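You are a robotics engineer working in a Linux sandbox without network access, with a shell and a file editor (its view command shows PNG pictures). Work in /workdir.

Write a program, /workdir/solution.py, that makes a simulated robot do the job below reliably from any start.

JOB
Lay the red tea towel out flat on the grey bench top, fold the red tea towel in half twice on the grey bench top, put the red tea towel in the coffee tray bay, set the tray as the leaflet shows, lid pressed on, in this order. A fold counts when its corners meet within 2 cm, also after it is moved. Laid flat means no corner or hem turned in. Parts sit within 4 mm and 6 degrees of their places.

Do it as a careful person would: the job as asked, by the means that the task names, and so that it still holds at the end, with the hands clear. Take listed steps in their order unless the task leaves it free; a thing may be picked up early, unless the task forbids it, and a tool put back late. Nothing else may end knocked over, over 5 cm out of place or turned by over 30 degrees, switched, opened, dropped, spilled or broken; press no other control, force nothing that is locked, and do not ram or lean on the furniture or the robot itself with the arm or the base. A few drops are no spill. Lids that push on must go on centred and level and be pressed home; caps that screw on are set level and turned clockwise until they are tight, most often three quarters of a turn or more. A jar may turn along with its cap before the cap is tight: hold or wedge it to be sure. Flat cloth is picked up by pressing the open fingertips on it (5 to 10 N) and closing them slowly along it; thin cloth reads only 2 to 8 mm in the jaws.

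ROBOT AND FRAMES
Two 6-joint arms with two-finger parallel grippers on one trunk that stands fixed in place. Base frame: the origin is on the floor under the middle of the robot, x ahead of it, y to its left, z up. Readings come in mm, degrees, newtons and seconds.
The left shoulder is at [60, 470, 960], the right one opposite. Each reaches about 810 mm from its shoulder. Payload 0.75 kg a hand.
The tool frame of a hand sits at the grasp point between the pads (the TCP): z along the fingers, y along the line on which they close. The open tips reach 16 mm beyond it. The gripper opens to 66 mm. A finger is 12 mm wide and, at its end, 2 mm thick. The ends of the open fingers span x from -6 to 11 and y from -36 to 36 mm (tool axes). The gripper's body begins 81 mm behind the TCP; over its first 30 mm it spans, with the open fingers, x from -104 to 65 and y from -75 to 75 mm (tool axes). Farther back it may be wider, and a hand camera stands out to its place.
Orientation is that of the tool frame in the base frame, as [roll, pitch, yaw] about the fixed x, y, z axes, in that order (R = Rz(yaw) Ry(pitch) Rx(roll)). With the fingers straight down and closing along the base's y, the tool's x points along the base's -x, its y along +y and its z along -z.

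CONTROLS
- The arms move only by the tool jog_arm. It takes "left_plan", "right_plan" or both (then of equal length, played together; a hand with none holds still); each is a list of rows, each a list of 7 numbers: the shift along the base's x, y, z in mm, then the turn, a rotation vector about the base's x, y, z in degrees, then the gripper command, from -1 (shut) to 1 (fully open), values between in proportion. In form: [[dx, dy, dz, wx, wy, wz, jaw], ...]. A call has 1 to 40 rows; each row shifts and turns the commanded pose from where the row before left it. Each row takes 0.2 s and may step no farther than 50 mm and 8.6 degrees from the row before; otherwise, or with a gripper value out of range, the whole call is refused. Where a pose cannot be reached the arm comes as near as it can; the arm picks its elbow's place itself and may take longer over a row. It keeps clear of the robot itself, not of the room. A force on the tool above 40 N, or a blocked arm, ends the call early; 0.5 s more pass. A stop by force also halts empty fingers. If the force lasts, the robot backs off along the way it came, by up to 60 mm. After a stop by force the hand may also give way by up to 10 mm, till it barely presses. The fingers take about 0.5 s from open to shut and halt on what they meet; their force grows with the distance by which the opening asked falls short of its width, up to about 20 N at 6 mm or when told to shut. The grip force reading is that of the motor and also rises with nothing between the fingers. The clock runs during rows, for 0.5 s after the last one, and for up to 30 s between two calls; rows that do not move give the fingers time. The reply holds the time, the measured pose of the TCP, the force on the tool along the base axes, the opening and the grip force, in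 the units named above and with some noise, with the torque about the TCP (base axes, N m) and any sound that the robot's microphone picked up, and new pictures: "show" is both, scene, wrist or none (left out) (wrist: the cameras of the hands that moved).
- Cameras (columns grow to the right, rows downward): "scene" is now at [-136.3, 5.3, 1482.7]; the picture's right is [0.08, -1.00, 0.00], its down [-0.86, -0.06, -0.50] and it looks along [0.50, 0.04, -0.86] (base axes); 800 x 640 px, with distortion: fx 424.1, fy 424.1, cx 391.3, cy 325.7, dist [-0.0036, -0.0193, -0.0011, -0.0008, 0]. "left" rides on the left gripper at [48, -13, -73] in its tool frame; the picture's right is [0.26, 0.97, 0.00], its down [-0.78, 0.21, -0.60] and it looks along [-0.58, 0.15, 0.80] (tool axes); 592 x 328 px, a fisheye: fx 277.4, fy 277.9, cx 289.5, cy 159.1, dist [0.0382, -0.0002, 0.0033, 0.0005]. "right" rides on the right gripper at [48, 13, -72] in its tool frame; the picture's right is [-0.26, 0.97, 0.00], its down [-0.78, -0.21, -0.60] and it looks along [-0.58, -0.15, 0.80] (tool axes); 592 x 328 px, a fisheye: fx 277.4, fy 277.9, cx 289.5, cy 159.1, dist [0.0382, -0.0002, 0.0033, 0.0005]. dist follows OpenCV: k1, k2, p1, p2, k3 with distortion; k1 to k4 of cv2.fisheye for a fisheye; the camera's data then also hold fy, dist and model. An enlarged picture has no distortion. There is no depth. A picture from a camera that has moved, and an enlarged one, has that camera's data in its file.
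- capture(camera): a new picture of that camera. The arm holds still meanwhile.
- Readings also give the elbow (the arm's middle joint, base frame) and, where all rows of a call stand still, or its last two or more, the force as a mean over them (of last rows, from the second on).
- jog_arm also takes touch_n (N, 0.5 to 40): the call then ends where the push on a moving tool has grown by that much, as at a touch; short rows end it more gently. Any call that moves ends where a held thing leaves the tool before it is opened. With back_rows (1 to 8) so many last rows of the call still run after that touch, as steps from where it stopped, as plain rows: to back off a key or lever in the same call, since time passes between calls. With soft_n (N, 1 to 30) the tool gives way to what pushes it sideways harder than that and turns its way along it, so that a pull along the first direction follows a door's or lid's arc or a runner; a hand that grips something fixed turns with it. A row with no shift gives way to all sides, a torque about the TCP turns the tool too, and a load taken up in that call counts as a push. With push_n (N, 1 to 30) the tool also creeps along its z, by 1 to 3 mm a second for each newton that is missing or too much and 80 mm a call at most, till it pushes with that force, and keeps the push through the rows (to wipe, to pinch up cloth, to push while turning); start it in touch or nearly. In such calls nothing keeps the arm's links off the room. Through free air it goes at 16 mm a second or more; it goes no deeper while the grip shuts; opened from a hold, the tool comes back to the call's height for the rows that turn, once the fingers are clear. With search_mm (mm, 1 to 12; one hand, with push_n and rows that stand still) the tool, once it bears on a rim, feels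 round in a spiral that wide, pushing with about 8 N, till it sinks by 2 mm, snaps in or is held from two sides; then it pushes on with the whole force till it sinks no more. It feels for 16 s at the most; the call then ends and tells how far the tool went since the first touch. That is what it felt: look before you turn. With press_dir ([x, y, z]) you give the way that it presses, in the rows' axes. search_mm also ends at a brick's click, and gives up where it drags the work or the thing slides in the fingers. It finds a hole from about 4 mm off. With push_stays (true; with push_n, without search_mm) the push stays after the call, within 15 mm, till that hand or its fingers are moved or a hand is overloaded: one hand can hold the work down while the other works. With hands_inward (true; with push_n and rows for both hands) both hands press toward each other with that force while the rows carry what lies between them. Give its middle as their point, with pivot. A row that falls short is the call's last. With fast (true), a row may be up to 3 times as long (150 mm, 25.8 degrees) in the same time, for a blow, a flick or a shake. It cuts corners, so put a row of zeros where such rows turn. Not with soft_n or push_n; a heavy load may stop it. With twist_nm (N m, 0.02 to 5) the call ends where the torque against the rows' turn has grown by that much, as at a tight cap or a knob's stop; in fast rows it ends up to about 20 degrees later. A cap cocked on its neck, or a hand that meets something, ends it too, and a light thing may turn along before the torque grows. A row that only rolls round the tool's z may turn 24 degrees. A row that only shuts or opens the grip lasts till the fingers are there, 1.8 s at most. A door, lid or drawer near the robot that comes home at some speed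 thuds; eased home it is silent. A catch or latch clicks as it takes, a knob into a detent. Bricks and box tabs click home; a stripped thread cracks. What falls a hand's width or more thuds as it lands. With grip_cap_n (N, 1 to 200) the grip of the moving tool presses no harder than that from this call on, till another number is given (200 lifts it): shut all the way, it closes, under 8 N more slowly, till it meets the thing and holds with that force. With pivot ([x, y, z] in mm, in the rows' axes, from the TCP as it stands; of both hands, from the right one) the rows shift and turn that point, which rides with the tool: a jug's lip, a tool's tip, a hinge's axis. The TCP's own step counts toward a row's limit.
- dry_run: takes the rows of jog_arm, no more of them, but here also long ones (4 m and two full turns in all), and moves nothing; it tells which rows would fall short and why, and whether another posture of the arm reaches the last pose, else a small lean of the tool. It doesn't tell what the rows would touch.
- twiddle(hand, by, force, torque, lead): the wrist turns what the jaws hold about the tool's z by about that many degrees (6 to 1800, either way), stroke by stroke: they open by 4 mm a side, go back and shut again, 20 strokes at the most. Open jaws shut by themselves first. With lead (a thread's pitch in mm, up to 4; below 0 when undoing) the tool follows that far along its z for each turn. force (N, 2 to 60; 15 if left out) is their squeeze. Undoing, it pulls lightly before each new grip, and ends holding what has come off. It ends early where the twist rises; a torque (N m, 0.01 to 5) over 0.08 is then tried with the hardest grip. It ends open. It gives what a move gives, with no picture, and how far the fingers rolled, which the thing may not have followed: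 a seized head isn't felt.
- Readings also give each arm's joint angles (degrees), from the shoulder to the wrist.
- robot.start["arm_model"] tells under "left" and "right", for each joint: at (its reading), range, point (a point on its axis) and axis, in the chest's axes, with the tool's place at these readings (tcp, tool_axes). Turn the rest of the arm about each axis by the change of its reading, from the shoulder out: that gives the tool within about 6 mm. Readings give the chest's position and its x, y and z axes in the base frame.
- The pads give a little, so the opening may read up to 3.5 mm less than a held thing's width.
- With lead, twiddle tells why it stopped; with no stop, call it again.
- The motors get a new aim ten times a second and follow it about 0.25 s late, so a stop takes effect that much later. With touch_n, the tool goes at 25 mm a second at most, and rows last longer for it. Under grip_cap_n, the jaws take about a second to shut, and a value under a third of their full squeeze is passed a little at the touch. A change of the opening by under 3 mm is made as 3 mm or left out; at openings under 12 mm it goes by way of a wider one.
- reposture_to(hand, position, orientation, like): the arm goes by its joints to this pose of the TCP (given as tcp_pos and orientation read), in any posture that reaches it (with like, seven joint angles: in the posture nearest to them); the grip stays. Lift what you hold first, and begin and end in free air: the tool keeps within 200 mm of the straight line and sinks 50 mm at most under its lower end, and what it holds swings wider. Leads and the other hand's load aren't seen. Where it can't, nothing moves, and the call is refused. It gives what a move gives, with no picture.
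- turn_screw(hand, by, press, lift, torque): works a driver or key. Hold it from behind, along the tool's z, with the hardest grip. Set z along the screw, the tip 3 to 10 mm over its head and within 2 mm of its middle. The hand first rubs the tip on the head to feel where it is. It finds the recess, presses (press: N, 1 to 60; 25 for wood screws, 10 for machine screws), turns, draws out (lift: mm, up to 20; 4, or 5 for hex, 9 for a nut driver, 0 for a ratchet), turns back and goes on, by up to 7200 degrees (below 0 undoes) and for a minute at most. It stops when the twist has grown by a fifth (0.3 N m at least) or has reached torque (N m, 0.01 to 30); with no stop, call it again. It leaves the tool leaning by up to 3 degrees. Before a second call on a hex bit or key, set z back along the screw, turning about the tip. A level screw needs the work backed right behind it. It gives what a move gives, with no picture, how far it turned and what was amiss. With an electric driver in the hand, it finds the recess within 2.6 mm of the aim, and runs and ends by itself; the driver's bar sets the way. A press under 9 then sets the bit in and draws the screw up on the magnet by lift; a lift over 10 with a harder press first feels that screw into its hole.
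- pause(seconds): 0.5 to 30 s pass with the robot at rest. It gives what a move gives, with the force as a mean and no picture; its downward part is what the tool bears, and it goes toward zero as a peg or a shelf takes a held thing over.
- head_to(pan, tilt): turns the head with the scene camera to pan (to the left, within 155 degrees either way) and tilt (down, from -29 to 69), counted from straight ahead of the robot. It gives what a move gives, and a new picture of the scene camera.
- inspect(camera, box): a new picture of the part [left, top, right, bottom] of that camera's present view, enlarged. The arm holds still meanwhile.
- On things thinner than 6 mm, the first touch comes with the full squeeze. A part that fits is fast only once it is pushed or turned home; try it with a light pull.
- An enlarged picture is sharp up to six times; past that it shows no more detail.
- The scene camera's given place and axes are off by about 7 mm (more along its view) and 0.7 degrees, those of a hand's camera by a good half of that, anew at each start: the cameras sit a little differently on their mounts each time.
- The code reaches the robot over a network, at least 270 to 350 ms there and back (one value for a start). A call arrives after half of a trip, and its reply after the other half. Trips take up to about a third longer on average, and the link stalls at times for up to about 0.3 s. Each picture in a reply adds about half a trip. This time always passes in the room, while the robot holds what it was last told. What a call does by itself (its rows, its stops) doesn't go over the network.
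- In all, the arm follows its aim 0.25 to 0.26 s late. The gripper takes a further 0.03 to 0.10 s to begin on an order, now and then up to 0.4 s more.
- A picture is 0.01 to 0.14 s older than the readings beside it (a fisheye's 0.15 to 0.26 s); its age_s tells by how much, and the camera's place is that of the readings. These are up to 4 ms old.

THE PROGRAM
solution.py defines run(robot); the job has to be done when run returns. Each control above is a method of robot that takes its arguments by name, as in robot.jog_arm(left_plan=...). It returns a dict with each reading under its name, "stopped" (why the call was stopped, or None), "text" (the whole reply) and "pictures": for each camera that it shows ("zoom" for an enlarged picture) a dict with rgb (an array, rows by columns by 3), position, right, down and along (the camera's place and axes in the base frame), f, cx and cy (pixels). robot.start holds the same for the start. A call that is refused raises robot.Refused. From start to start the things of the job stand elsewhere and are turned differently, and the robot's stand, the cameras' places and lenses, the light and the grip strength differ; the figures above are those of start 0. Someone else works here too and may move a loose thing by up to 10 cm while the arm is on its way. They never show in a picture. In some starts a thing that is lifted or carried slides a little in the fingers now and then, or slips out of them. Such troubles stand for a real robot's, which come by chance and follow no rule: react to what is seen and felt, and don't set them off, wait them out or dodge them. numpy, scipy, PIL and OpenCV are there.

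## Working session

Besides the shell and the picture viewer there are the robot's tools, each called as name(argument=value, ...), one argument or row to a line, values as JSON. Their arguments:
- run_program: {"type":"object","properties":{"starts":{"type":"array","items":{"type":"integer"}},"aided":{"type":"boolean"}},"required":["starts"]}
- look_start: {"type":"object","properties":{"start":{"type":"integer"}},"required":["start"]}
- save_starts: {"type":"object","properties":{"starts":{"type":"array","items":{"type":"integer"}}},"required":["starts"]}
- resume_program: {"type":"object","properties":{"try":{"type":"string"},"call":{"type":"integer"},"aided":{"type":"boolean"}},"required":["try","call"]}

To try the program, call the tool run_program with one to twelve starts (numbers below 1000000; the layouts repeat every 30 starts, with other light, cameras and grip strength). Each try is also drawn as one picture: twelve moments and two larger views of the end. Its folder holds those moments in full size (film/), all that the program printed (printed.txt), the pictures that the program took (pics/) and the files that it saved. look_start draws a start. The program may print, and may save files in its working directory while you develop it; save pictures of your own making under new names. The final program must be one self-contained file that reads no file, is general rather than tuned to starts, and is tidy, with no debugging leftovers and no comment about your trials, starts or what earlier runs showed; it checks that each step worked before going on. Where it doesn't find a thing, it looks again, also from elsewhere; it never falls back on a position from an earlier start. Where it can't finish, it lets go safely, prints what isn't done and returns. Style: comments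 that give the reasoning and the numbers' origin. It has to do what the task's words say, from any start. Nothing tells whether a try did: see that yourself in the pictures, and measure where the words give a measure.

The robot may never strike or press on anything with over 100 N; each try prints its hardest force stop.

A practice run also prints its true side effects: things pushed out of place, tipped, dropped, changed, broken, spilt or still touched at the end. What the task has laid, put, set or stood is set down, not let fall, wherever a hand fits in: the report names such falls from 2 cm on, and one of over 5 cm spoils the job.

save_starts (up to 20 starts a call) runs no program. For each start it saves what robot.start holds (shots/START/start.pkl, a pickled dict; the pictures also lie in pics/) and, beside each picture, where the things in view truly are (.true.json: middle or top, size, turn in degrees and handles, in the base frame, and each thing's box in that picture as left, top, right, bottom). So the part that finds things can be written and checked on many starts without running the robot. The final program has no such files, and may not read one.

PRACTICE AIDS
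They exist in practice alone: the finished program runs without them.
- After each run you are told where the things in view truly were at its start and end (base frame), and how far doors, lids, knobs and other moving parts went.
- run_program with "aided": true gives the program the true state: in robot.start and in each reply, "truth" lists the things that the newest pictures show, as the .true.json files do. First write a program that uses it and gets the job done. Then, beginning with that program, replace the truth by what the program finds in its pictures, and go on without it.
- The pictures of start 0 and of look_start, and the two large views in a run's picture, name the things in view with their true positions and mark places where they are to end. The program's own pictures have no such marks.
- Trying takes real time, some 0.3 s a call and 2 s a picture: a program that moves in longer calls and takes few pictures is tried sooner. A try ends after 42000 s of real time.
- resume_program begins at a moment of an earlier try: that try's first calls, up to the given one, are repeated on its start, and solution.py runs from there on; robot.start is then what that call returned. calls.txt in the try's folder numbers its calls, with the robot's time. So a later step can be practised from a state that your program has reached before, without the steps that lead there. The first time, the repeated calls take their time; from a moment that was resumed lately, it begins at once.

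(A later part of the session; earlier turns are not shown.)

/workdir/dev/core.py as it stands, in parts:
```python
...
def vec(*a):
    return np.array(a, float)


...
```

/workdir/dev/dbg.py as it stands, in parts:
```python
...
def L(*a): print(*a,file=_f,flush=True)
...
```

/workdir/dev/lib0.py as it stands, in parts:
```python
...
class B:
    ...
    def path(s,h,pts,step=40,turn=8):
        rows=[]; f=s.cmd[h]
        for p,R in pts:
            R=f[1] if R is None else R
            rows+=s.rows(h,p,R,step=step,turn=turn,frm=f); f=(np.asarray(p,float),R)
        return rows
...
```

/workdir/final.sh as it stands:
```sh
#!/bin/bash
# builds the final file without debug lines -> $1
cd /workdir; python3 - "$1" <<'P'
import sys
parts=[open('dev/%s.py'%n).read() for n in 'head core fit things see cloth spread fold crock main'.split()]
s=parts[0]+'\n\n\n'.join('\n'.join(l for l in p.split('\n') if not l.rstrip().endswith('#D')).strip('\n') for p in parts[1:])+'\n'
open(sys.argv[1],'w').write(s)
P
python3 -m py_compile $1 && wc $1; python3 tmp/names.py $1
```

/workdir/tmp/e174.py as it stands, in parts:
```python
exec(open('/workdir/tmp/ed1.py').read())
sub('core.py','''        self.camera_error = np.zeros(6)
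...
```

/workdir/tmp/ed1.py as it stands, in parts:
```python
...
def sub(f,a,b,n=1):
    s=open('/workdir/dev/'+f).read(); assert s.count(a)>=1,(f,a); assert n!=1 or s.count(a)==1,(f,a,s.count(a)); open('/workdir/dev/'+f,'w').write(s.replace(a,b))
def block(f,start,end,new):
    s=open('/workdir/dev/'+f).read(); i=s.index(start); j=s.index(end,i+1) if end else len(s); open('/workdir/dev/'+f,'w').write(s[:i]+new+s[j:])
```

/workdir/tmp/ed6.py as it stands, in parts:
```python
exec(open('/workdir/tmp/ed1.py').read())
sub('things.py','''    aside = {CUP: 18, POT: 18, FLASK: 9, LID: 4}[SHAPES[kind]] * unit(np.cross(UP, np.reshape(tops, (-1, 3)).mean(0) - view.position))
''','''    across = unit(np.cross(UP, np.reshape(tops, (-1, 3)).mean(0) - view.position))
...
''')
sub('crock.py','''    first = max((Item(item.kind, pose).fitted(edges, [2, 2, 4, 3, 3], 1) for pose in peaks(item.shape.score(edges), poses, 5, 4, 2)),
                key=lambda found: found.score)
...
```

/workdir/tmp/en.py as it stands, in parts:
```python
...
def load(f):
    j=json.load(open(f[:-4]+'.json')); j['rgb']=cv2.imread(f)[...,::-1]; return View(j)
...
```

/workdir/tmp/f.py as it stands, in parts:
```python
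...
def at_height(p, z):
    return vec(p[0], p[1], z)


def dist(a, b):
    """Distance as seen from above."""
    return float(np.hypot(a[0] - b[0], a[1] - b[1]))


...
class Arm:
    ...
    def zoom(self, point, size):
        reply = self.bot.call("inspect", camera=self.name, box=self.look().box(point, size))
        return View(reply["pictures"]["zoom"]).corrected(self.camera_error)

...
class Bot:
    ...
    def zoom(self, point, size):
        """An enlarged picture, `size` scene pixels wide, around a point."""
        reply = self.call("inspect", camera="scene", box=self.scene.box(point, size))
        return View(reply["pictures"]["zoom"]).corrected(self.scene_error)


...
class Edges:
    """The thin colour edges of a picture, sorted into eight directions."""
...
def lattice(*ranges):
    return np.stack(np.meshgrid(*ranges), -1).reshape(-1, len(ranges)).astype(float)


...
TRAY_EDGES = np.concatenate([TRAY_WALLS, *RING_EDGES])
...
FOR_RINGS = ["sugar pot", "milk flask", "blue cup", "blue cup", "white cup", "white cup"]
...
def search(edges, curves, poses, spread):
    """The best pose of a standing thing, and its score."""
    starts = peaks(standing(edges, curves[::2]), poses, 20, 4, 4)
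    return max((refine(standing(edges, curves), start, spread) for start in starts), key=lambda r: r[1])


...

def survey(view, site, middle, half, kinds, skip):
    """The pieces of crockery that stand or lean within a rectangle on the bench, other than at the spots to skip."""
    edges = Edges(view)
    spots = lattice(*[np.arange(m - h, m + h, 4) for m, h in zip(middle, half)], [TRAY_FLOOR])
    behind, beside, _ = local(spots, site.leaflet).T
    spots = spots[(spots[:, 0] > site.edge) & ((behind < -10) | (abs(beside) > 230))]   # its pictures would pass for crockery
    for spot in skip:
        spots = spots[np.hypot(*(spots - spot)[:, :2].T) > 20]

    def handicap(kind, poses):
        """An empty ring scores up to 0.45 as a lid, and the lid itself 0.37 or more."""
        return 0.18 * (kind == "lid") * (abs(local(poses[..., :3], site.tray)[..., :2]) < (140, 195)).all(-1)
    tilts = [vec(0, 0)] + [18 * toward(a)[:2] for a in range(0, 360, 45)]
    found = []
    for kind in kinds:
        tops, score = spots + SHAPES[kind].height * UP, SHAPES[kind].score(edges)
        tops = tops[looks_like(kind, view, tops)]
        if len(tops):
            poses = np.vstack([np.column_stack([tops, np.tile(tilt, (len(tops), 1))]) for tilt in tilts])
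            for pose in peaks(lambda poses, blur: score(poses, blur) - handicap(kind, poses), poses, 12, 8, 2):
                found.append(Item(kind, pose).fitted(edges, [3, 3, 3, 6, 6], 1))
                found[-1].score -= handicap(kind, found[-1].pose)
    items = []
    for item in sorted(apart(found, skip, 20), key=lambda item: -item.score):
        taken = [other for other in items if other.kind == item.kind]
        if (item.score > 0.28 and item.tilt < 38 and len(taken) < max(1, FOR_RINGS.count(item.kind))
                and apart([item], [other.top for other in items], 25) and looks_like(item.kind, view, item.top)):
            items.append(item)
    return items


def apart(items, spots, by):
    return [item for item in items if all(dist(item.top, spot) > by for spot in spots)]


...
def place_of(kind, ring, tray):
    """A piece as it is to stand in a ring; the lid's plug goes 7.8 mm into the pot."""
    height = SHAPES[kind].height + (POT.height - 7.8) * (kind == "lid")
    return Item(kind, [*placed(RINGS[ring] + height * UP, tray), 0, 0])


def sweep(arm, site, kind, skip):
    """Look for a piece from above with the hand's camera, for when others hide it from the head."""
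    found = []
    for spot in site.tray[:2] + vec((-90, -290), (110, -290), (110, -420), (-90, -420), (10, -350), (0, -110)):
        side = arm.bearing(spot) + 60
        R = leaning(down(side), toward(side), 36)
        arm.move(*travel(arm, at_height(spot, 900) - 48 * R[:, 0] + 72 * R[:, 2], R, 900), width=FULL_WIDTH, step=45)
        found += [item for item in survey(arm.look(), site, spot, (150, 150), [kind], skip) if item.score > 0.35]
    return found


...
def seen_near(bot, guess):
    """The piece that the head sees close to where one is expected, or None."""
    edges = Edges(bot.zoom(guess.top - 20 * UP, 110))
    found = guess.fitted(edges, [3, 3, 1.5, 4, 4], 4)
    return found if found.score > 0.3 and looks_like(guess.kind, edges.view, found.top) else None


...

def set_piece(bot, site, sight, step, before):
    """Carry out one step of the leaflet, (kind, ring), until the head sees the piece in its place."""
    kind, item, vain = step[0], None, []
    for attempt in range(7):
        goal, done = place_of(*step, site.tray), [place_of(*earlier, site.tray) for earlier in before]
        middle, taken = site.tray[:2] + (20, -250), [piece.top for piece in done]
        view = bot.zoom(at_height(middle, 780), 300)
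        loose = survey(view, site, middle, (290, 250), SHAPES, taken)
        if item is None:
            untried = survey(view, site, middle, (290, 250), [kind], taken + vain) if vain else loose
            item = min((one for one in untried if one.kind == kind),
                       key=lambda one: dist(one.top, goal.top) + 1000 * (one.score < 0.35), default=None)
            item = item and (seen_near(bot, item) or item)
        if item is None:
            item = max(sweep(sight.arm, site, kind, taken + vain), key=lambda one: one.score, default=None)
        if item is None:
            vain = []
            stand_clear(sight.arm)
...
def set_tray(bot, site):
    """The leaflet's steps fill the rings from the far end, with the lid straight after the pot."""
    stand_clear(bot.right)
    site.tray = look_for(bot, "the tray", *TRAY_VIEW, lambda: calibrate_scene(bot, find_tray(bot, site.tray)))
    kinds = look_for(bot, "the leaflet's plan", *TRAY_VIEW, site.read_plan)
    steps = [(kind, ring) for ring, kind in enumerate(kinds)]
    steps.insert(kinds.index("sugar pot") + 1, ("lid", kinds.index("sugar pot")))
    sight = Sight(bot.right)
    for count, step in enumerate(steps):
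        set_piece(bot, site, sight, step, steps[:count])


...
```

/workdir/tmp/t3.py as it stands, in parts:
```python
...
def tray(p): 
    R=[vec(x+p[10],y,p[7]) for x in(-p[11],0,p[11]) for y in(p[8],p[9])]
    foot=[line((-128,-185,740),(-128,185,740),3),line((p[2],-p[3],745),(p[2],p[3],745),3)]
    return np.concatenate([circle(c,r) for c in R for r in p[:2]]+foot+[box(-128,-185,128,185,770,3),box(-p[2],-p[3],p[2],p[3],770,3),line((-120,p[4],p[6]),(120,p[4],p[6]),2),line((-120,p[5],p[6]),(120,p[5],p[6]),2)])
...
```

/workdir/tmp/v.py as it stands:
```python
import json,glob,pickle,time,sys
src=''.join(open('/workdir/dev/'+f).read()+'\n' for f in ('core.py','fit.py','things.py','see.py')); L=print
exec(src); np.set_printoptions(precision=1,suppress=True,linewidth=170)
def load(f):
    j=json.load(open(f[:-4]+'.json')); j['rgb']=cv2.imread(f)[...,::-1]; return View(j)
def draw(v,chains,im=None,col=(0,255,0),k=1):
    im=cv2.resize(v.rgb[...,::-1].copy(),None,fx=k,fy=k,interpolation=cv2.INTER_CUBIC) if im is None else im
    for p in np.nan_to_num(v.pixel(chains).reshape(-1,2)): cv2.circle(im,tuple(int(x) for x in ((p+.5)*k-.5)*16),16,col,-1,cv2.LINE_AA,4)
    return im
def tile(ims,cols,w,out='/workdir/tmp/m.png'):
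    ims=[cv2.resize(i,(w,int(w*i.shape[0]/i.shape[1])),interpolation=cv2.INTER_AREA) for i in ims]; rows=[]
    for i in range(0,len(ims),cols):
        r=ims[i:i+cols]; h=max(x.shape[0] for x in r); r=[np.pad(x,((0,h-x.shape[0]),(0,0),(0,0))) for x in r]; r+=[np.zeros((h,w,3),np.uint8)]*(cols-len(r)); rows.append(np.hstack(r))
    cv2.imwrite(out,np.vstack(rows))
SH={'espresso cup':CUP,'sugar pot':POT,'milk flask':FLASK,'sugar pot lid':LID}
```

```bash
cd /workdir; cat dev/cloth.py
```

```text
# ---------------------------------------------------------------------------
# Handling cloth
# ---------------------------------------------------------------------------

AHEAD = vec(1, 0, 0)
SCOOP_WIDTH = 64
MOST_CREEP = 14     # half of what a scooped corner stands out beside the finger
# The hands may truly be 25 mm closer than they read, and a slack hem flops back. The cloth takes that much stretch at 2 N.
PULL = 25


def pressing(newtons):
    return dict(push_n=newtons, press_dir=[0, 0, -1])


def holding(arm):
    """Empty jaws shut to 0.0 mm, or stop short of that with no force. One layer of cloth reads 1 to 2 mm."""
    return arm.jaw < -0.9 and arm.width > 0.3 and arm.bot.now[arm.name + "_grasp_force"] > 0.8


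def keep(*arms):
    if not all(map(holding, arms)):
        L('   widths',[a.width for a in arms]) #D
        raise Undone("the towel left the fingers")


def above(arm, p, R, height):
    """A pose raised to a height, and drawn toward the shoulder where the elbow would be stretched up there."""
    p = at_height(p, max(p[2], height))
    for _ in range(10):
        if arm.joints(p, R)[2] < 28:
            p = p - 6 * toward(arm.bearing(p))
    return p, R


def travel(arm, p, R, height=880):
    """A way to a pose: up to a height that clears everything on the bench, across, and down."""
    start = above(arm, arm.p, arm.R, height)
    return [start, *arm.arc(*above(arm, p, R, height), start=start), (p, R)]


def reaching(arm, tips, R):
    """The pose with the fingertips at a point, swung outward from R only as far as the reach demands."""
    for lean in range(0, 60, 3):
        Q = leaning(R, toward(arm.bearing(tips)), lean)
        roll = arm.joints(tips - Q @ TIPS, Q)[5]
        Q = Q @ about_z(np.clip(roll, -165, 165) - roll)
        if arm.reaches(tips - Q @ TIPS, Q):
            break
    return tips - Q @ TIPS, Q


def upright(arm, spot, closing, tilts=(-9, 6), side=None):
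    """Fingers closing along a level direction, leaning about it only as far as the reach demands."""
    if side is None:
        side = max(heading(closing) + vec(90, -90), key=lambda side: abs(wrap(side - arm.bearing(spot))))
    outward = toward(side) * np.sign(toward(side) @ (spot - arm.shoulder))
    for lean in range(0, 46, 3):
        R = leaning(down(side), outward, lean)
        if all(arm.reaches(at_height(spot, BENCH - 4) - TIP * R[:, 2], leaning(R, closing, tilt)) for tilt in tilts):
            return R
    raise Undone("it lies out of reach")


def park(bot, *arms):
    """Take hands to the sides, out of the head's view."""
    ways = {}
    for arm in arms:
        p = vec(300, 680 * arm.side, 1040)
        ways[arm] = travel(arm, p, arm.radial(p, 90, np.clip(arm.joints(arm.p, arm.R)[5], -90, 90)), 900)
    bot.move(ways, step=48, twist=8.4)


def try_pinch(bot, hems, Rs, thick):
    Rs, touch, plans = dict(Rs), {}, {}

    def over(arm, height, tilt=0):
        R = leaning(Rs[arm], hems[arm].inward, tilt)
        return at_height(hems[arm].spot, height) - R @ TIPS, R

    def aim(arm):
        slope = Rs[arm][2, 1] * flat(Rs[arm][:, 1])
        hems[arm].align(arm.look(), 25, lambda p: touch[arm] + (p - arm.tips) @ slope)
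    bot.move({arm: travel(arm, *over(arm, BENCH + 45, -9), 880 if dist(arm.tips, hem.spot) > 50 else 0)
              for arm, hem in hems.items()}, width=FULL_WIDTH, step=45)
    for arm, hem in hems.items():
        arm.calibrate()
        hem.align(arm.look(), 32)
    for arm, hem in hems.items():
        # The hand's true lean is off by some degrees, and a finger that hovers catches nothing. So it lands
        # on its inner finger and rolls over until the torque tells that the outer one bears too.
        arm.move(over(arm, BENCH + 25, -9), over(arm, BENCH + 13, -9), step=12, width=hem.width + 6)
        arm.rows(still(arm, 6), **pressing(6))
        arm.rows([[0, 0, 0, *(0.8 * np.cross(hem.inward, UP)), arm.jaw]] * 23, twist_nm=0.15, **pressing(6))
        hem.lv=rotation_vector(arm.R@Rs[arm].T)@np.cross(hem.inward,UP) #D
        Rs[arm], touch[arm] = arm.R, arm.tips[2]
        arm.move((arm.p + 20 * UP, None), over(arm, touch[arm] + 14), step=12, width=hem.width)
    for arm, hem in hems.items():
        aim(arm)
        arm.settle(*over(arm, touch[arm] + 6), step=8)
        L('    ',arm.name[0],'shift',hem.shift[:2],'level %.1f z %.0f'%(hem.lv,touch[arm])) #D
        # Closing, the hand follows so that the inner finger keeps its place, and rolls to keep the outer one down.
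        widths = np.append(np.linspace(arm.width, 12, 7), [0, 0, 0])
        rolls = np.diff(np.degrees(thick / np.maximum(widths, 14)))
        plans[arm] = still(arm, 8) + [[*(hem.sweep * less / 2 * hem.inward), *(roll * np.cross(hem.inward, UP)), jaw_for(width)]
                                      for less, roll, width in zip(-np.diff(widths), rolls, widths[1:])]
    bot.rows(plans, **pressing(max(hem.push for hem in hems.values())))
    bot.move({arm: [(arm.p + hem.rise * UP, None)] for arm, hem in hems.items()}, step=8)
    [held(a,hems[a]) for a in hems] #D


def pinch(bot, hems, Rs=None, thick=0.2, tries=4):
    """Pinch the cloth, {arm: Hem}, and raise it a little. A hand that comes up empty tries again further in."""
    Rs = Rs or {arm: upright(arm, hem.spot, hem.inward) for arm, hem in hems.items()}
    for _ in range(tries):
        try_pinch(bot, hems, Rs, thick)
        hems = {arm: hem for arm, hem in hems.items() if not holding(arm)}
        if not hems:
            return
        for hem in hems.values():
            hem.depth += 2
    raise Undone("the cloth could not be pinched")


def lower_finger(R):
    """From the TCP to the tip of the lower finger, with the jaws open for scooping."""
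    return R @ (TIPS - vec(0, np.sign(R[2, 1]) * SCOOP_WIDTH / 2, 0))


def lower_tip(arm):
    return arm.p + lower_finger(arm.R)


def shut_on_lower(arm):
    """Shut the jaws while the hand follows, so that the lower finger keeps its place under the cloth."""
    widths, lower = np.append(np.linspace(SCOOP_WIDTH, 12, 6), [0, 0, 0]), unit(lower_tip(arm) - arm.tips)
    closing = [[*(less / 2 * lower), 0, 0, 0, jaw_for(width)] for less, width in zip(-np.diff(widths), widths[1:])]
    arm.rows(closing + [[0, 0, 0, 0, 0, 0, -1]] * 2)


def try_trace(arm, hem, R, holder, entry, under, spare):
    def at(along, depth, z, aside=0):
        Q = leaning(leaning(R, hem.leg, aside), hem.inward, 45)
        return at_height(hem.corner + along * hem.leg + depth * hem.inward, z) - lower_finger(Q), Q
    arm.move(*travel(arm, *at(5, -30, BENCH + 30)), width=FULL_WIDTH, step=45)
    arm.calibrate()
    hem.align(arm.look(), 55)
    hem.corner[0] = max(hem.corner[0], 325)     # any nearer, the leaning hand would meet the platform
    # Beside the holder the hand also leans away from it, and the finger feels for the bench before it goes under.
    entry = min(entry, (holder.tips - hem.corner) @ hem.leg - spare)
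    arm.move(at(entry - 45, -26, BENCH + 34, 28), at(entry - 45, -26, BENCH + 18, 28), width=SCOOP_WIDTH, step=28)
    arm.rows(still(arm, 8), **pressing(3))
    floor = lower_tip(arm)[2]
    off = hem_offset(arm.look(), at_height(hem.corner + (entry - 60) * hem.leg, floor), hem.inward)
    outside, off = off - 22, max(off, -4)      # a raised hem looks nearer than it is
    before = at(entry - 40, outside, floor + 12, 28)
    o = '' #D
    for entry in (entry, entry + 17):   # a slack hem lies on the bench until close by the holder
        arm.move(before, at(entry, outside, floor + 4, 28), step=9)
        arm.go(*at(entry, off + under, floor + 2, 28), step=7, **pressing(2))
        o += ' E%d' % on_finger(arm)[0] #D
        if on_finger(arm)[0] > 10:
            break
        before = at(entry, outside, floor + 4, 28)
    # The finger runs 3 cm in from the hem and with its tip ahead. Otherwise it turns the hem over like a plough.
    along, depth = 62, 31 + off / 4
    arm.move(at(entry - 12, off + under + 3, floor + 7, 28),
             at(max(along + 15, entry - 70), (off + 31 + depth) / 2, floor + 8), step=8)
    o += ' M%d' % on_finger(arm)[0] #D
    # The last stretch goes by sight, until the corner shows 3 cm beside the finger.
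    for look in range(8):
        arm.go(*at(along, depth, floor + 6, -15), step=8)
        lies, beside = on_finger(arm)
        o += ' %d,%d' % (beside, lies) #D
        if look == 0 and lies < 3:      # the finger has not got under: the hem has to be held higher and tauter
            holder.go(*reaching(holder, holder.tips + 15 * (hem.leg + UP), holder.R), step=8)
            break
        depth -= np.clip(lies - 28, 0, 12)
        if beside < 35:
            arm.go(*at(along + arm.creep, depth, floor + 6), step=8)
            shut_on_lower(arm)
            arm.creep = min(arm.creep + 7 * (lies > 15 and not holding(arm)), MOST_CREEP)
            break
        along -= min(beside - 29, 11)
    L(_n[0], '   trace', arm.name[0], hem.shift[:2], 'floor %.0f entry %.0f off %.0f end %.0f %.0f:' % (floor, entry, off, along, depth), o, 'creep %.0f w'%arm.creep, arm.width) #D
    return holding(arm)


def trace(arm, hem, R, holder, entries, under, spare):
    """Take a corner by its faces: a finger goes `under` the hem where the holder raises it, and runs along.

    `entries` are the distances from the corner at which it tries, though no nearer to the holder than `spare`."""
    for entry in entries:
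        if try_trace(arm, hem, R, holder, entry, under, spare):
            return
        arm.grip(SCOOP_WIDTH)
        arm.go(arm.p - 45 * arm.R[:, 2], step=12)
        keep(holder)
    raise Undone("a corner could not be scooped up")


class Pair:
    """Both hands on one edge of the towel, moved as one."""

    def __init__(self, bot, span, Rs, bite=24):
        """`Rs` are the hands' orientations for when the edge runs from right to left; they hold it `bite` mm deep."""
        self.bot, self.span, self.Rs, self.bite, self.arms = bot, span, Rs, bite, (bot.left, bot.right)
        self.splay = 0      # leaning apart by some degrees, the hands draw the hem itself taut, and it cannot flop over

    def pose(self, arm, tips, ahead, lean):
        R = leaning(self.Rs[arm], toward(-90 * arm.side), self.splay)
        return reaching(arm, tips, about_z(ahead) @ leaning(R, AHEAD, lean))

    def go(self, *way, **how):
        """Waypoints are (the middle between the fingertips, the heading square to the edge, the lean along it)."""
        self.bot.move({arm: [self.pose(arm, middle + arm.side * self.span / 2 * toward(ahead + 90), ahead, lean)
                             for middle, ahead, lean in way] for arm in self.arms}, **how)
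        keep(*self.arms)


def drag(bot, paths):
    """Slide the towel under the shut fingertips, {arm: ten points}. Its layers cling to each other more than to the bench."""
    def pose(arm, p, z):
        return reaching(arm, at_height(p, z), leaning(down(arm.bearing(p) + 180), toward(arm.bearing(p)), 12))
    bot.move({arm: travel(arm, *pose(arm, path[0], BENCH + 40)) for arm, path in paths.items()}, width=0, step=45)
    bot.move({arm: [pose(arm, path[0], BENCH + 12)] for arm, path in paths.items()}, step=10)
    bot.rows({arm: still(arm, 8) for arm in paths}, **pressing(3))
    for k in (1, 4, 7):
        bot.move({arm: [pose(arm, p, arm.tips[2]) for p in path[k:k + 3]] for arm, path in paths.items()}, step=4, **pressing(3))
    bot.move({arm: [(arm.p + 45 * UP, None)] for arm in paths}, step=12)
    park(bot, *paths)


def stroke_off(bot, width, way, path):
    """Both hands open and leave by a path of (mm on, mm up). The rear fingers lay down the flap that stood in the jaws."""
    arms = bot.left, bot.right
    bot.move({arm: [(arm.p, None)] for arm in arms}, width=width)
    bot.call("pause", seconds=0.5)
    bot.move({arm: [reaching(arm, arm.tips + on * way + up * UP, arm.R) for on, up in path] for arm in arms}, step=9)
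    park(bot, *arms)


def hang(bot, holder, twist):
    """Hold the towel up so that its lowest corner is at a handy height, and return about where that is."""
    def hold(z):
        p = vec(350, 30 * holder.side, z)
        holder.swing(p, about_z(twist * holder.side) @ holder.radial(p, (1400 - z) * 0.18), step=25)
        bot.call("pause", seconds=1)
        keep(holder)
    hold(1400)
    below = holder.p[2] - neck(bot.zoom(at_height(holder.p, 1120), 440), holder.p)[2]
    hold(np.clip(1150 + below, 1340, 1480))
    return at_height(holder.p, max(holder.p[2] - below, 1020))


def catch_pose(arm, p):
    return about_z(-20 * arm.side) @ arm.radial(p, -25, 180)


def wait_pose(arm):
    p = at_height(arm.shoulder + 420 * toward(-38 * arm.side), 1150)
    return p, catch_pose(arm, p)


def neck(view, near):
    """The middle of the hanging towel 20 mm above its lowest point, on the upright plane through `near`."""
    points = hanging_outline(view, near)
    low, across = lowest(points), np.cross(UP, unit(flat(near - view.position)))
    band = (points[(np.abs(points[:, 2] - low[2] - 20) < 3) & (np.hypot(*(points - low)[:, :2].T) < 60)] - low) @ across
    return low + 20 * UP + across * (band.min(initial=20) + band.max(initial=-20)) / 2


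def catch(bot, arm, holder, twist, deeper):
    """Take the lowest corner of the hanging towel. Returns how far below the holder it hung, or 0."""
    spot = hang(bot, holder, twist)
    plumb = holder.p
    R = catch_pose(arm, spot)
    ahead = unit(flat(R[:, 2]))
    across = np.cross(UP, ahead)
    # The hand's true place is centimetres off up here, so it goes by its own camera: four looks from
    # side to side, of which only those count that show the corner between the fingers.
    origins, rays = [], []
    for _ in range(9):
        arm.go(spot - 110 * ahead + (0, 25, -42, 42)[len(rays)] * across - 30 * UP, R, width=FULL_WIDTH)
        view = arm.look()
        try:
            seen = neck(view, spot)
        except Undone:      # it ends above the picture
            seen = at_height(plumb, spot[2] + 50)
        if abs((view.position + 95 * unit(seen - view.position) - arm.p) @ R[:, 1]) < 27 and abs(seen[2] - spot[2]) < 45:
            origins.append(view.position)
            rays.append(unit(seen - view.position))
            seen = meet(origins, rays) if len(rays) > 1 else seen
        spot = np.clip(np.clip(seen, spot - 55, spot + 55), at_height(plumb - 130, 990), plumb + (130, 130, -90))
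        if len(rays) == 4:
            break
    arm.go(spot - 50 * ahead - 42 * UP, R)
    grasp = neck(arm.look(), spot) + deeper * ahead
    arm.move((grasp - 45 * UP - 30 * ahead, R), (grasp - 45 * UP, R), (grasp - 15 * UP, R), step=20)
    arm.go(grasp, R, step=8)
    arm.grip(0)
    C=corners(bot); L(_n[0],'  catch',arm.name[0],spot,'len %.0f w %.1f'%(plumb[2]-spot[2],arm.width),'true d',np.sort(np.linalg.norm(C-holder.p,axis=1)).round()) #D
    if holding(arm):
        return plumb[2] - spot[2]
    arm.grip(FULL_WIDTH)
    arm.go(spot - 110 * ahead - 50 * UP, R)
    return 0


def hand_over(bot, holder, taker, length):
    """The holder lets go, as far beside the other hand as the cloth between them allows, so that it falls clear.

    Returns the hand that has the towel then."""
    middle, half = vec(360, 0, 1250), vec(0, 0.91 * holder.side, 0.41) * np.clip(0.38 * length, 40, 120)
    high, low = middle + half, middle - half
    bot.move({holder: holder.arc(high, holder.radial(high, 30)), taker: taker.arc(low, taker.radial(low, 35, 60 * taker.side))})
    giver, keeper = (holder, taker) if holding(taker) else (taker, holder)
    giver.grip(FULL_WIDTH)
    giver.go(giver.p - 90 * toward(giver.bearing(giver.p)) + vec(0, 110 * giver.side - giver.p[1], 0))
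    p = vec(380, 60 * keeper.side, 1320)
    keeper.swing(p, keeper.radial(p, 20))
    keep(keeper)
    return keeper
```

```bash
cd /workdir; cat > tmp/e175.py <<'E'
exec(open('/workdir/tmp/ed1.py').read())
sub('things.py','''def survey(view, site, middle, half, kinds, skip):
    """The pieces of crockery that stand or lean within a rectangle on the bench, other than at the spots to skip."""
''','''def survey(view, site, middle, half, kinds, taken, vain=()):
    """The best match for each of `kinds`, standing or leaning within a rectangle on the bench.

    Spots that were tried in vain are left out, and so is all that a piece which is already set leaves no room for."""
''')
sub('things.py','''    for spot in skip:
        spots = spots[np.hypot(*(spots - spot)[:, :2].T) > 20]
''','''    for spot, room in [(spot, 42) for spot in taken] + [(spot, 20) for spot in vain]:
        spots = spots[np.hypot(*(spots - spot)[:, :2].T) > room]
''')
sub('things.py','''    for kind in kinds:
        tops,''','''    for kind in sorted(set(kinds)):
        tops,''')
sub('things.py','''    for item in sorted(apart(found, skip, 20), key=lambda item: -item.score):
        taken = [other for other in items if other.kind == item.kind]
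        if (item.score > 0.28 and item.tilt < 38 and len(taken) < max(1, FOR_RINGS.count(item.kind))
''','''    for item in sorted(apart(apart(found, taken, 42), vain, 20), key=lambda item: -item.score):
        if (item.score > 0.28 and item.tilt < 38 and [other.kind for other in items].count(item.kind) < kinds.count(item.kind)
''')
sub('crock.py','def sweep(arm, site, kind, skip):','def sweep(arm, site, kind, taken, vain):')
sub('crock.py','[kind], skip) if','[kind], taken, vain) if')
block('crock.py','def set_piece(','        if item is None:\n            vain = []','''def set_piece(bot, site, sight, before, step, after):
    """Carry out one step of the leaflet, (kind, ring), until the head sees the piece in its place."""
    kind, item, vain = step[0], None, []
    for attempt in range(9):
        goal, done = place_of(*step, site.tray), [place_of(*earlier, site.tray) for earlier in before]
        middle, taken = site.tray[:2] + (20, -250), [piece.top for piece in done]
        view = bot.zoom(at_height(middle, 780), 300)
        loose = survey(view, site, middle, (290, 250), [kind] + [later for later, _ in after], taken)
        L(_n[0],kind,'===== t=%d'%bot.clock,' '.join('%s%.2f'%(i.kind[:2],i.score) for i in loose)) #D
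        if item is None:
            untried = survey(view, site, middle, (290, 250), [kind], taken, vain) if vain else loose
            item = min((one for one in untried if one.kind == kind),
                       key=lambda one: dist(one.top, goal.top) - 2000 * min(one.score, 0.45), default=None)
            closer = item and seen_near(bot, item)
            item = closer if closer and apart([closer], taken, 42) else item
        if item is None:
            item = max(sweep(sight.arm, site, kind, taken, vain), key=lambda one: one.score, default=None)
            L('   SWEEP',item and (item.score,item.pose)) #D
''')
sub('crock.py','set_piece(bot, site, sight, step, steps[:count])','set_piece(bot, site, sight, steps[:count], step, steps[count + 1:])')
E
python3 tmp/e175.py; cat tmp/en.py | head -20; grep -n "survey\|set_piece\|sweep(" dev/dbg.py dev/sites.py tmp/k*.py | head; ./final.sh tmp/f.py
```

```text
import sys,re,glob,json
sys.path.insert(0,'/workdir/tmp')
from f import *
exec(open('/workdir/tmp/v.py').read())
def pics(D):
    F=sorted(glob.glob(D+'/pics/*.png'),key=lambda f:int(f.split('/')[-1].split('_')[0])); F=[f for f in F if not f.split('/')[-1].startswith('000')]
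    C=[int(l.split()[0]) for l in open(D+'/calls.txt') if re.search('capture|inspect|head_to',l)]; return dict(zip(C[-len(F):],F))
def load(f):
    j=json.load(open(f[:-4]+'.json')); j['rgb']=cv2.imread(f)[...,::-1]; return View(j)
if __name__=='__main__':
  bad=[];good=[]
  for D in sorted(glob.glob('/workdir/runs/16[89]_*')):
    P=pics(D); first=True
    for l in open(D+'/log.txt'):
        if 'DRAGGED' in l: first=True
        m=re.match(r'(\d+) +trace r.*entry (\d+) off (\S+).*: (.*) w ([\d.]+)',l)
        if m and first:
            first=False; k=len(m[4].split()); cs=[c for c in P if c<=int(m[1])]; v=load(P[cs[-k-1]])
            A=np.column_stack([unit([-.26,.97,0]),unit([-.78,-.21,-.6]),unit([-.58,-.15,.8])]); R=v.axes@A.T; p=v.position-R@vec(48,13,-72); tip=p+lower_finger(R)
            im=sample(v,v.rgb,grid(tip+vec(50,45,0),vec(-1,0,0),vec(0,-1,0),60,75))[...,::-1].copy()
  2247  15138 110461 tmp/f.py
unused globals {'ring', 'run'}
unused methods []
unused attrs set()
long lines 0 130
```

```bash
cd /workdir; cat > tmp/sv.py <<'E'
import sys; sys.path.insert(0,'/workdir/tmp')
from en import *
np.set_printoptions(precision=1,suppress=True)
class S: pass
def P(s,n): return load(glob.glob('/workdir/runs/172_start%d/pics/%03d_*.png'%(s,n))[0])
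if __name__=='__main__':
  s=S(); s.tray=vec(443,5,-1); s.leaflet=vec(700,-97,1); s.edge=275
  v=P(64,1167); e=Edges(P(64,1165)); s.tray=search(e,TRAY_EDGES,s.tray+lattice(range(-21,22,7),range(-21,22,7),[-3,0,3]),[4,4,1.5])[0]; print(s.tray)
  done=[place_of(k,r,s.tray) for k,r in (('sugar pot',0),('lid',0),('milk flask',1),('blue cup',2),('white cup',3))]
  for i in survey(v,s,s.tray[:2]+(20,-250),(290,250),['white cup','blue cup'],[d.top for d in done]): print(i.kind,i.pose,i.score)
  print('two')
  for i in survey(v,s,s.tray[:2]+(20,-250),(290,250),['white cup']*3,[d.top for d in done]): print(i.kind,i.pose,i.score)
  cv2.imwrite('/workdir/tmp/m.png',v.rgb[...,::-1])
E
time python3 tmp/sv.py; grep -h "=====" runs/17[01]_*/log.txt | cut -c1-110 | head -30
```

```text
[447.1   4.6  -0.1]
blue cup [ 397.2 -392.4  797.3    1.2  -12.9] 0.5593652129173279
white cup [ 601.7 -329.7  808.7   -1.    -0.9] 0.5403993129730225
two
white cup [ 602.2 -329.9  808.3   -0.8   -1. ] 0.5413200855255127
white cup [ 537.5 -173.8  799.1  -12.4   12.2] 0.3041289746761322
white cup [ 487.9 -170.7  804.4  -19.1   17.9] 0.30106085538864136
363 sugar pot ===== t=747 wh0.76 wh0.64 su0.56 bl0.55 mi0.53 bl0.50 li0.32
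394 lid ===== t=810 wh0.75 wh0.62 bl0.55 mi0.52 bl0.51 li0.32
413 lid ===== t=846 wh0.76 wh0.62 bl0.55 mi0.52 bl0.51 li0.32
430 lid ===== t=889 wh0.74 wh0.62 bl0.54 mi0.53 bl0.51 li0.32
456 lid ===== t=945 wh0.76 wh0.61 bl0.54 mi0.52 bl0.52 li0.34
468 lid ===== t=983 wh0.76 wh0.61 bl0.55 bl0.54 mi0.53 li0.34
487 lid ===== t=1017 wh0.76 wh0.61 bl0.55 bl0.53 mi0.51 li0.31
506 lid ===== t=1054 wh0.76 wh0.60 bl0.54 mi0.54 bl0.53 li0.32
420 sugar pot ===== t=885 wh0.77 wh0.67 su0.65 bl0.59 bl0.58 li0.53 mi0.37
467 lid ===== t=970 wh0.77 wh0.67 bl0.59 bl0.57 li0.51 mi0.46
541 milk flask ===== t=1094 wh0.78 wh0.67 bl0.61 bl0.58 mi0.42 li0.39
578 blue cup ===== t=1163 wh0.76 wh0.70 bl0.60 bl0.58 li0.38
612 white cup ===== t=1235 wh0.77 wh0.74 bl0.58 li0.37 su0.29
647 white cup ===== t=1305 wh0.75 bl0.59 li0.38 su0.28
684 blue cup ===== t=1380 bl0.63 li0.39 su0.31
362 sugar pot ===== t=726 wh0.76 su0.63 bl0.62 wh0.62 bl0.59 li0.49 mi0.42
396 lid ===== t=792 wh0.76 wh0.62 bl0.59 bl0.55 mi0.49 li0.46
449 milk flask ===== t=883 wh0.76 wh0.63 bl0.59 bl0.54 mi0.48 li0.39
483 blue cup ===== t=946 wh0.77 wh0.66 bl0.58 bl0.55 li0.38
517 white cup ===== t=1011 wh0.74 wh0.67 bl0.60 li0.38
548 white cup ===== t=1070 wh0.68 bl0.61 li0.38
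579 blue cup ===== t=1136 bl0.61 li0.37
454 sugar pot ===== t=916 wh0.69 wh0.65 su0.65 bl0.53 bl0.52 mi0.48 li0.43
487 lid ===== t=980 wh0.68 wh0.66 bl0.54 bl0.52 mi0.50 li0.44
539 milk flask ===== t=1071 wh0.68 wh0.68 bl0.54 bl0.52 mi0.51 li0.39
575 blue cup ===== t=1137 wh0.69 wh0.67 bl0.53 bl0.50 li0.44
611 white cup ===== t=1205 wh0.67 wh0.64 bl0.52 li0.44
644 white cup ===== t=1270 wh0.67 bl0.52 li0.44
676 blue cup ===== t=1335 bl0.52 li0.45
482 sugar pot ===== t=998 wh0.70 wh0.63 su0.63 bl0.60 li0.55 bl0.54 mi0.49
real	0m4.934s
user	0m4.984s
sys	0m0.177s
```

View /workdir/tmp/m.png

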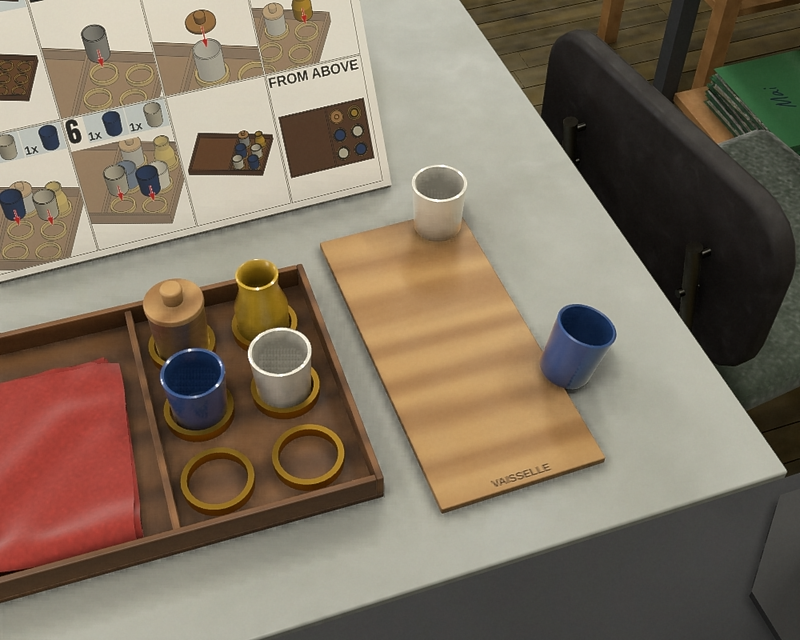

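```bash
cd /workdir; sed -n 1,96p dev/dbg.py | grep -n -A8 "def uv\|def pf" | cut -c1-260; grep -h -B4 -A1 "FOLD1" runs/17[01]_*/log.txt | grep -v "aim\|^--" | cut -c1-150 | head -90
```

```text
52:def pf(b,tag='',*_):
53-    if 'truth' not in b.now: return
54-    if not towel(b) or tag in('held','down'): b.call('capture',camera='scene')
55-    t=towel(b)
56-    if not t: return
57-    C=corners(b); D=np.linalg.norm(C[:,None]-C,axis=2); o=np.sort(D[np.triu_indices(4,1)])
58-    y=[x for x in b.now['truth'] if x['name']=='coffee tray bay']; K=np.array(t['corners'])[:,:2]
59-    L(_n[0],tag,'t=%.0f'%b.now['clock'],' '.join('%d,%d,%d'%(c[0],c[1],c[2]-740) for c in C),'top %d open %.2f'%(t['top_z']-740,t['lies_open']),'GAP',*(o[[0,1,5]].round() if o[5]<100 else o[:2].round()),*(['bay',K.min(0)-y[0]['top'][:2],K.max(0)-y[0]['top']
60-SITES={265.4:([440.4,52.2,.4],[659.6,-27.5,-.1],218,290,87,[422.7,589.3,-6.4],-4),361.8:([489.2,-104.4,-.5],[711,-187.1,-1.7],268,293,0,[482.7,426,-2.9],-4.7),
--
76:def uv(b,h,tag=''):
77-    if not towel(b): return
78-    C=corners(b); z=C[:,2]-740; C=(C-C[np.argmin(z+1e-3*np.arange(4))])@about_z(h); D=np.linalg.norm(C[:,None]-C,axis=2)
79-    L(_n[0],tag,'UV',*['(%.0f %.0f %.0f)'%(c[0],c[1],k) for c,k in zip(C,z)],'top %d MAX %.0f'%(towel(b)['top_z']-740,D.max()))
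80-def snap(b,tag,p,size=133):
81-    v=b.zoom(at_height(p,742),size); _k[0]+=1
82-    pickle.dump((v.__dict__,corners(b),p),open('snap%03d_%s.pkl'%(_k[0],tag),'wb')); return v
83-_rng=np.random.default_rng()
84-def draw(hems):
   lowB 141 144
   piece [404.9  65.4] 88  397 x 155 fill 0.944
   beyond 8 5
226 FOLD1 t=432 485,260,1 477,-119,1 477,-126,4 478,261,2 top 14 open 0.51 GAP 7.0 8.0
226    UV (0 0 1) (-379 -2 1) (-386 -2 4) (1 7 2) top 14 MAX 387
   lowB 145 143
    282 left hand out of reach, approached as far as the arm can: row 2 (row 2: the arm is stretched; short by 7.0 mm and 0.0 degrees)
   piece [400.3  62.9] 85  399 x 154 fill 0.957
   beyond 1 8
284 FOLD1 t=566 493,244,3 455,-147,11 458,-142,5 499,240,3 top 15 open 0.51 GAP 7.0 8.0
284    UV (0 0 3) (-393 4 11) (-388 1 5) (-3 -6 3) top 15 MAX 393
   lowB 149 141
   piece [396.4   5.6] 88  401 x 154 fill 0.951
   beyond 2 6
429 FOLD1 t=850 468,212,14 473,-169,3 466,-187,1 484,203,7 top 20 open 0.51 GAP 19.0 20.0
429    UV (399 15 14) (18 -6 3) (0 0 1) (390 -1 7) top 20 MAX 399
   lowB 144 144
   piece [408.2  72.5] 89  399 x 153 fill 0.960
   beyond 4 4
227 FOLD1 t=421 479,-130,3 485,259,3 488,258,1 482,-123,3 top 11 open 0.50 GAP 4.0 8.0
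227    UV (-388 2 3) (1 3 3) (0 0 1) (-381 -1 3) top 11 MAX 389
   lowB 144 150
   piece [409.8  -7.8] 89  400 x 151 fill 0.975
   beyond 6 -1
319 FOLD1 t=612 485,-203,3 491,187,3 491,186,1 485,-207,1 top 8 open 0.51 GAP 2.0 4.0
319    UV (-389 -1 3) (1 0 3) (0 0 1) (-393 -1 1) top 8 MAX 394
   lowB 144 152
   piece [415.9  27.4] 92  398 x 155 fill 0.961
   beyond 9 -2
481 FOLD1 t=902 479,224,2 490,-165,1 421,-169,5 406,224,7 top 10 open 0.51 GAP 69.0 73.0
481    UV (389 1 2) (0 0 1) (-2 69 5) (391 74 7) top 10 MAX 398
   lowB 141 146
   piece [431.6 -25.5] 92  397 x 154 fill 0.962
   beyond 7 3
273 FOLD1 t=488 490,178,6 505,-211,3 506,-209,1 495,175,2 top 10 open 0.51 GAP 3.0 7.0
273    UV (387 6 6) (-2 1 3) (0 0 1) (384 1 2) top 10 MAX 389
   lowB 138 153
   piece [378.6  37.8] 86  401 x 153 fill 0.963
   beyond 15 -3
309 FOLD1 t=619 482,229,1 454,-157,2 457,-157,4 479,231,2 top 10 open 0.52 GAP 4.0 4.0
309    UV (0 0 1) (-387 4 2) (-387 1 4) (2 3 2) top 10 MAX 389
   lowB 125 157
   piece [402.9  54.6] 85  396 x 152 fill 0.960
   beyond 31 -17
583 FOLD1 t=1168 511,246,1 481,-140,1 475,-145,3 511,232,3 top 13 open 0.51 GAP 8.0 14.0
583    UV (0 0 1) (-387 -4 1) (-393 2 3) (-14 -1 3) top 13 MAX 393
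   lowB 147 149
   piece [405.6  49.5] 88  399 x 153 fill 0.972
   beyond 5 2
347 FOLD1 t=693 479,254,1 476,-137,1 476,-137,3 480,252,4 top 8 open 0.53 GAP 2.0 4.0
347    UV (0 0 1) (-391 -7 1) (-391 -7 3) (-2 -1 4) top 8 MAX 391
   lowB 139 139
   piece [413.9  90.2] 88  402 x 156 fill 0.939
   beyond 14 -4
365 FOLD1 t=711 498,273,2 475,-118,9 484,-111,8 495,273,3 top 17 open 0.52 GAP 3.0 11.0
365    UV (0 0 2) (-391 13 9) (-384 4 8) (-0 3 3) top 17 MAX 392
```

```bash
cd /workdir; cat tmp/fs.py | head -40; grep -n -A42 "^class Piece" dev/see.py | cut -c1-150
```

```text
import sys; sys.path.insert(0,'/workdir/tmp')
from tr import *
import f as M
rec=[]; _ih=M.innermost_hem
def ih(*a): r=_ih(*a); rec.append(r); return r
M.innermost_hem=ih
def st(view,u,v,z,**k):
    rec.clear(); g=M.stagger(view,u,v,z,**k); return '%4.0f(%4.1f %4.1f%s)'%(g,rec[0],rec[1],'T' if rec[2] else ' ')
def folds(D):
    T=table(D); s=''.join(r[3][0] for r in T); out=[]
    for m in re.finditer(r'lrzlr(z+)lrlrszzz',s): out.append((m.start(),1,T[m.start():m.end()]))
    for m in re.finditer(r'rrrzlrlrlrlrszz',s): out.append((m.start(),2,T[m.start():m.end()]))
    for m in re.finditer(r'szszz(llz)?',s):
        if s[m.start()-1]=='l': out.append((m.start(),3,T[m.start():m.end()]))
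    return sorted(out)
if __name__=='__main__':
  for D in sorted(glob.glob('/workdir/runs/%s_*'%sys.argv[1])):
    for _,k,T in folds(D):
      try:
        if k==1:
            pc=Piece(Spread(load(T[-3][4])),90)
            ov=[overhang(FA(T[i][4])) for i in (0,1)]
            print(D[-2:],'F1 %4d'%T[-3][2],'len %.0f x %.0f'%(pc.length,pc.width),'L',st(load(T[-2][4]),-pc.u,pc.v,743),'R',st(load(T[-1][4]),pc.u,pc.v,743),'over',ov,'rolls',len(T)-13)
        elif k==2:
            pc=Piece(Spread(load(T[-2][4])),38)
            print(D[-2:],'     F2 %4d'%T[-2][2],'len %.0f x %.0f'%(pc.length,pc.width),st(load(T[-1][4]),-pc.u,pc.v,743))
        else:
            pc=Piece(Spread(load(T[3][4]),751),0)
            print(D[-2:],'          B %4d'%T[3][2],'len %.0f x %.0f'%(pc.length,pc.width),st(load(T[4][4]),-pc.u,pc.v,751),len(T)>5 and st(load(T[-1][4]),-pc.u,pc.v,751,reach=36,least=16),T[-1][2])
      except Exception as e: print(D[-2:],k,T[0][2],e)
244:class Piece:
245-    """The folded towel as the head sees it: the least rectangle round it, lengthwise along about a heading."""
246-
247-    def __init__(self, spread, ahead):
248-        def extent(ahead):
249-            return np.percentile(spread.ring @ about_z(ahead)[:, :2], (3, 97), axis=0)
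250-        self.spread = spread
251-        self.ahead = min(ahead + np.arange(-40, 40, 0.5), key=lambda ahead: np.ptp(extent(ahead), axis=0).prod())
252-        self.u, self.v = toward(self.ahead), toward(self.ahead + 90)
253-        self.length, self.width = np.ptp(extent(self.ahead), axis=0)
254-        self.middle = extent(self.ahead).mean(0) @ (self.u, self.v)
255-        L('   piece',self.middle[:2],'%.0f  %.0f x %.0f fill %.3f'%(self.ahead,self.length,self.width,spread.area/self.length/self.width)) #D
256-
257-    def corner(self, end, side):
258-        """The corner at the far (1) or near (-1) end, on the left (1) or right (-1) side."""
259-        return self.middle + end * self.length / 2 * self.u + side * self.width / 2 * self.v
260-
261-    def gap(self, bot, ends, length, z=BENCH + 3):
262-        """How far apart the corners lie on the open, right side, for a piece that is to be so long.
263-
264-        A layer that falls short shows its hem. One that overshoots hides the other, but makes the piece larger."""
265-        views = {end: bot.zoom(at_height(self.corner(end, -1) + 45 * (self.v - end * self.u), z), 133) for end in ends}
266-        seen = max(stagger(view, -end * self.u, self.v, z) for end, view in views.items())
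267-        return max(seen, self.length - length - 4, self.width - WIDTH / 2 - 3)
268-
269-
270-def innermost_hem(view, start, edge, inward, reach, least):
271-    """How far inward from a start the last hem runs that goes about along an edge, or 0.
272-
273-    A hem on cloth is a faint but sharp step in brightness, which 44 mm of its length lift out of the weave.
274-    It has to be `least` times as plain as the weave's mean; what is much weaker than an edge beside it is only its echo."""
275-    light, steps = np.log(view.rgb[..., 0].astype(np.float32) + 10), []
276-    if view.f[0] > 4 * np.linalg.norm(start - view.position):   # finer than the half millimetres that are sampled
277-        light = cv2.GaussianBlur(light, (0, 0), 1.2)
278-    for slant in np.linspace(-0.4, 0.4, 21):
279-        way = unit(edge + slant * inward)
280-        strip = sample(view, light, grid(start + 22 * way + reach / 2 * inward, way / 2, inward / 2, 44, reach + 12))
281-        fine, broad = (ndimage.gaussian_filter(strip, (4, blur), order=(0, 1)) for blur in (1.1, 2.5))
282-        steps.append(abs(np.median(fine - broad, 0)))
283-    plain = np.max(steps, 0) / np.median(steps)
284-    peak, beside = (ndimage.maximum_filter1d(plain, size) for size in (9, 21))
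285-    return np.flatnonzero(((plain > least) & (plain == peak) & (plain > beside / 4))[12:-12]).max(initial=0) / 2
286-
```

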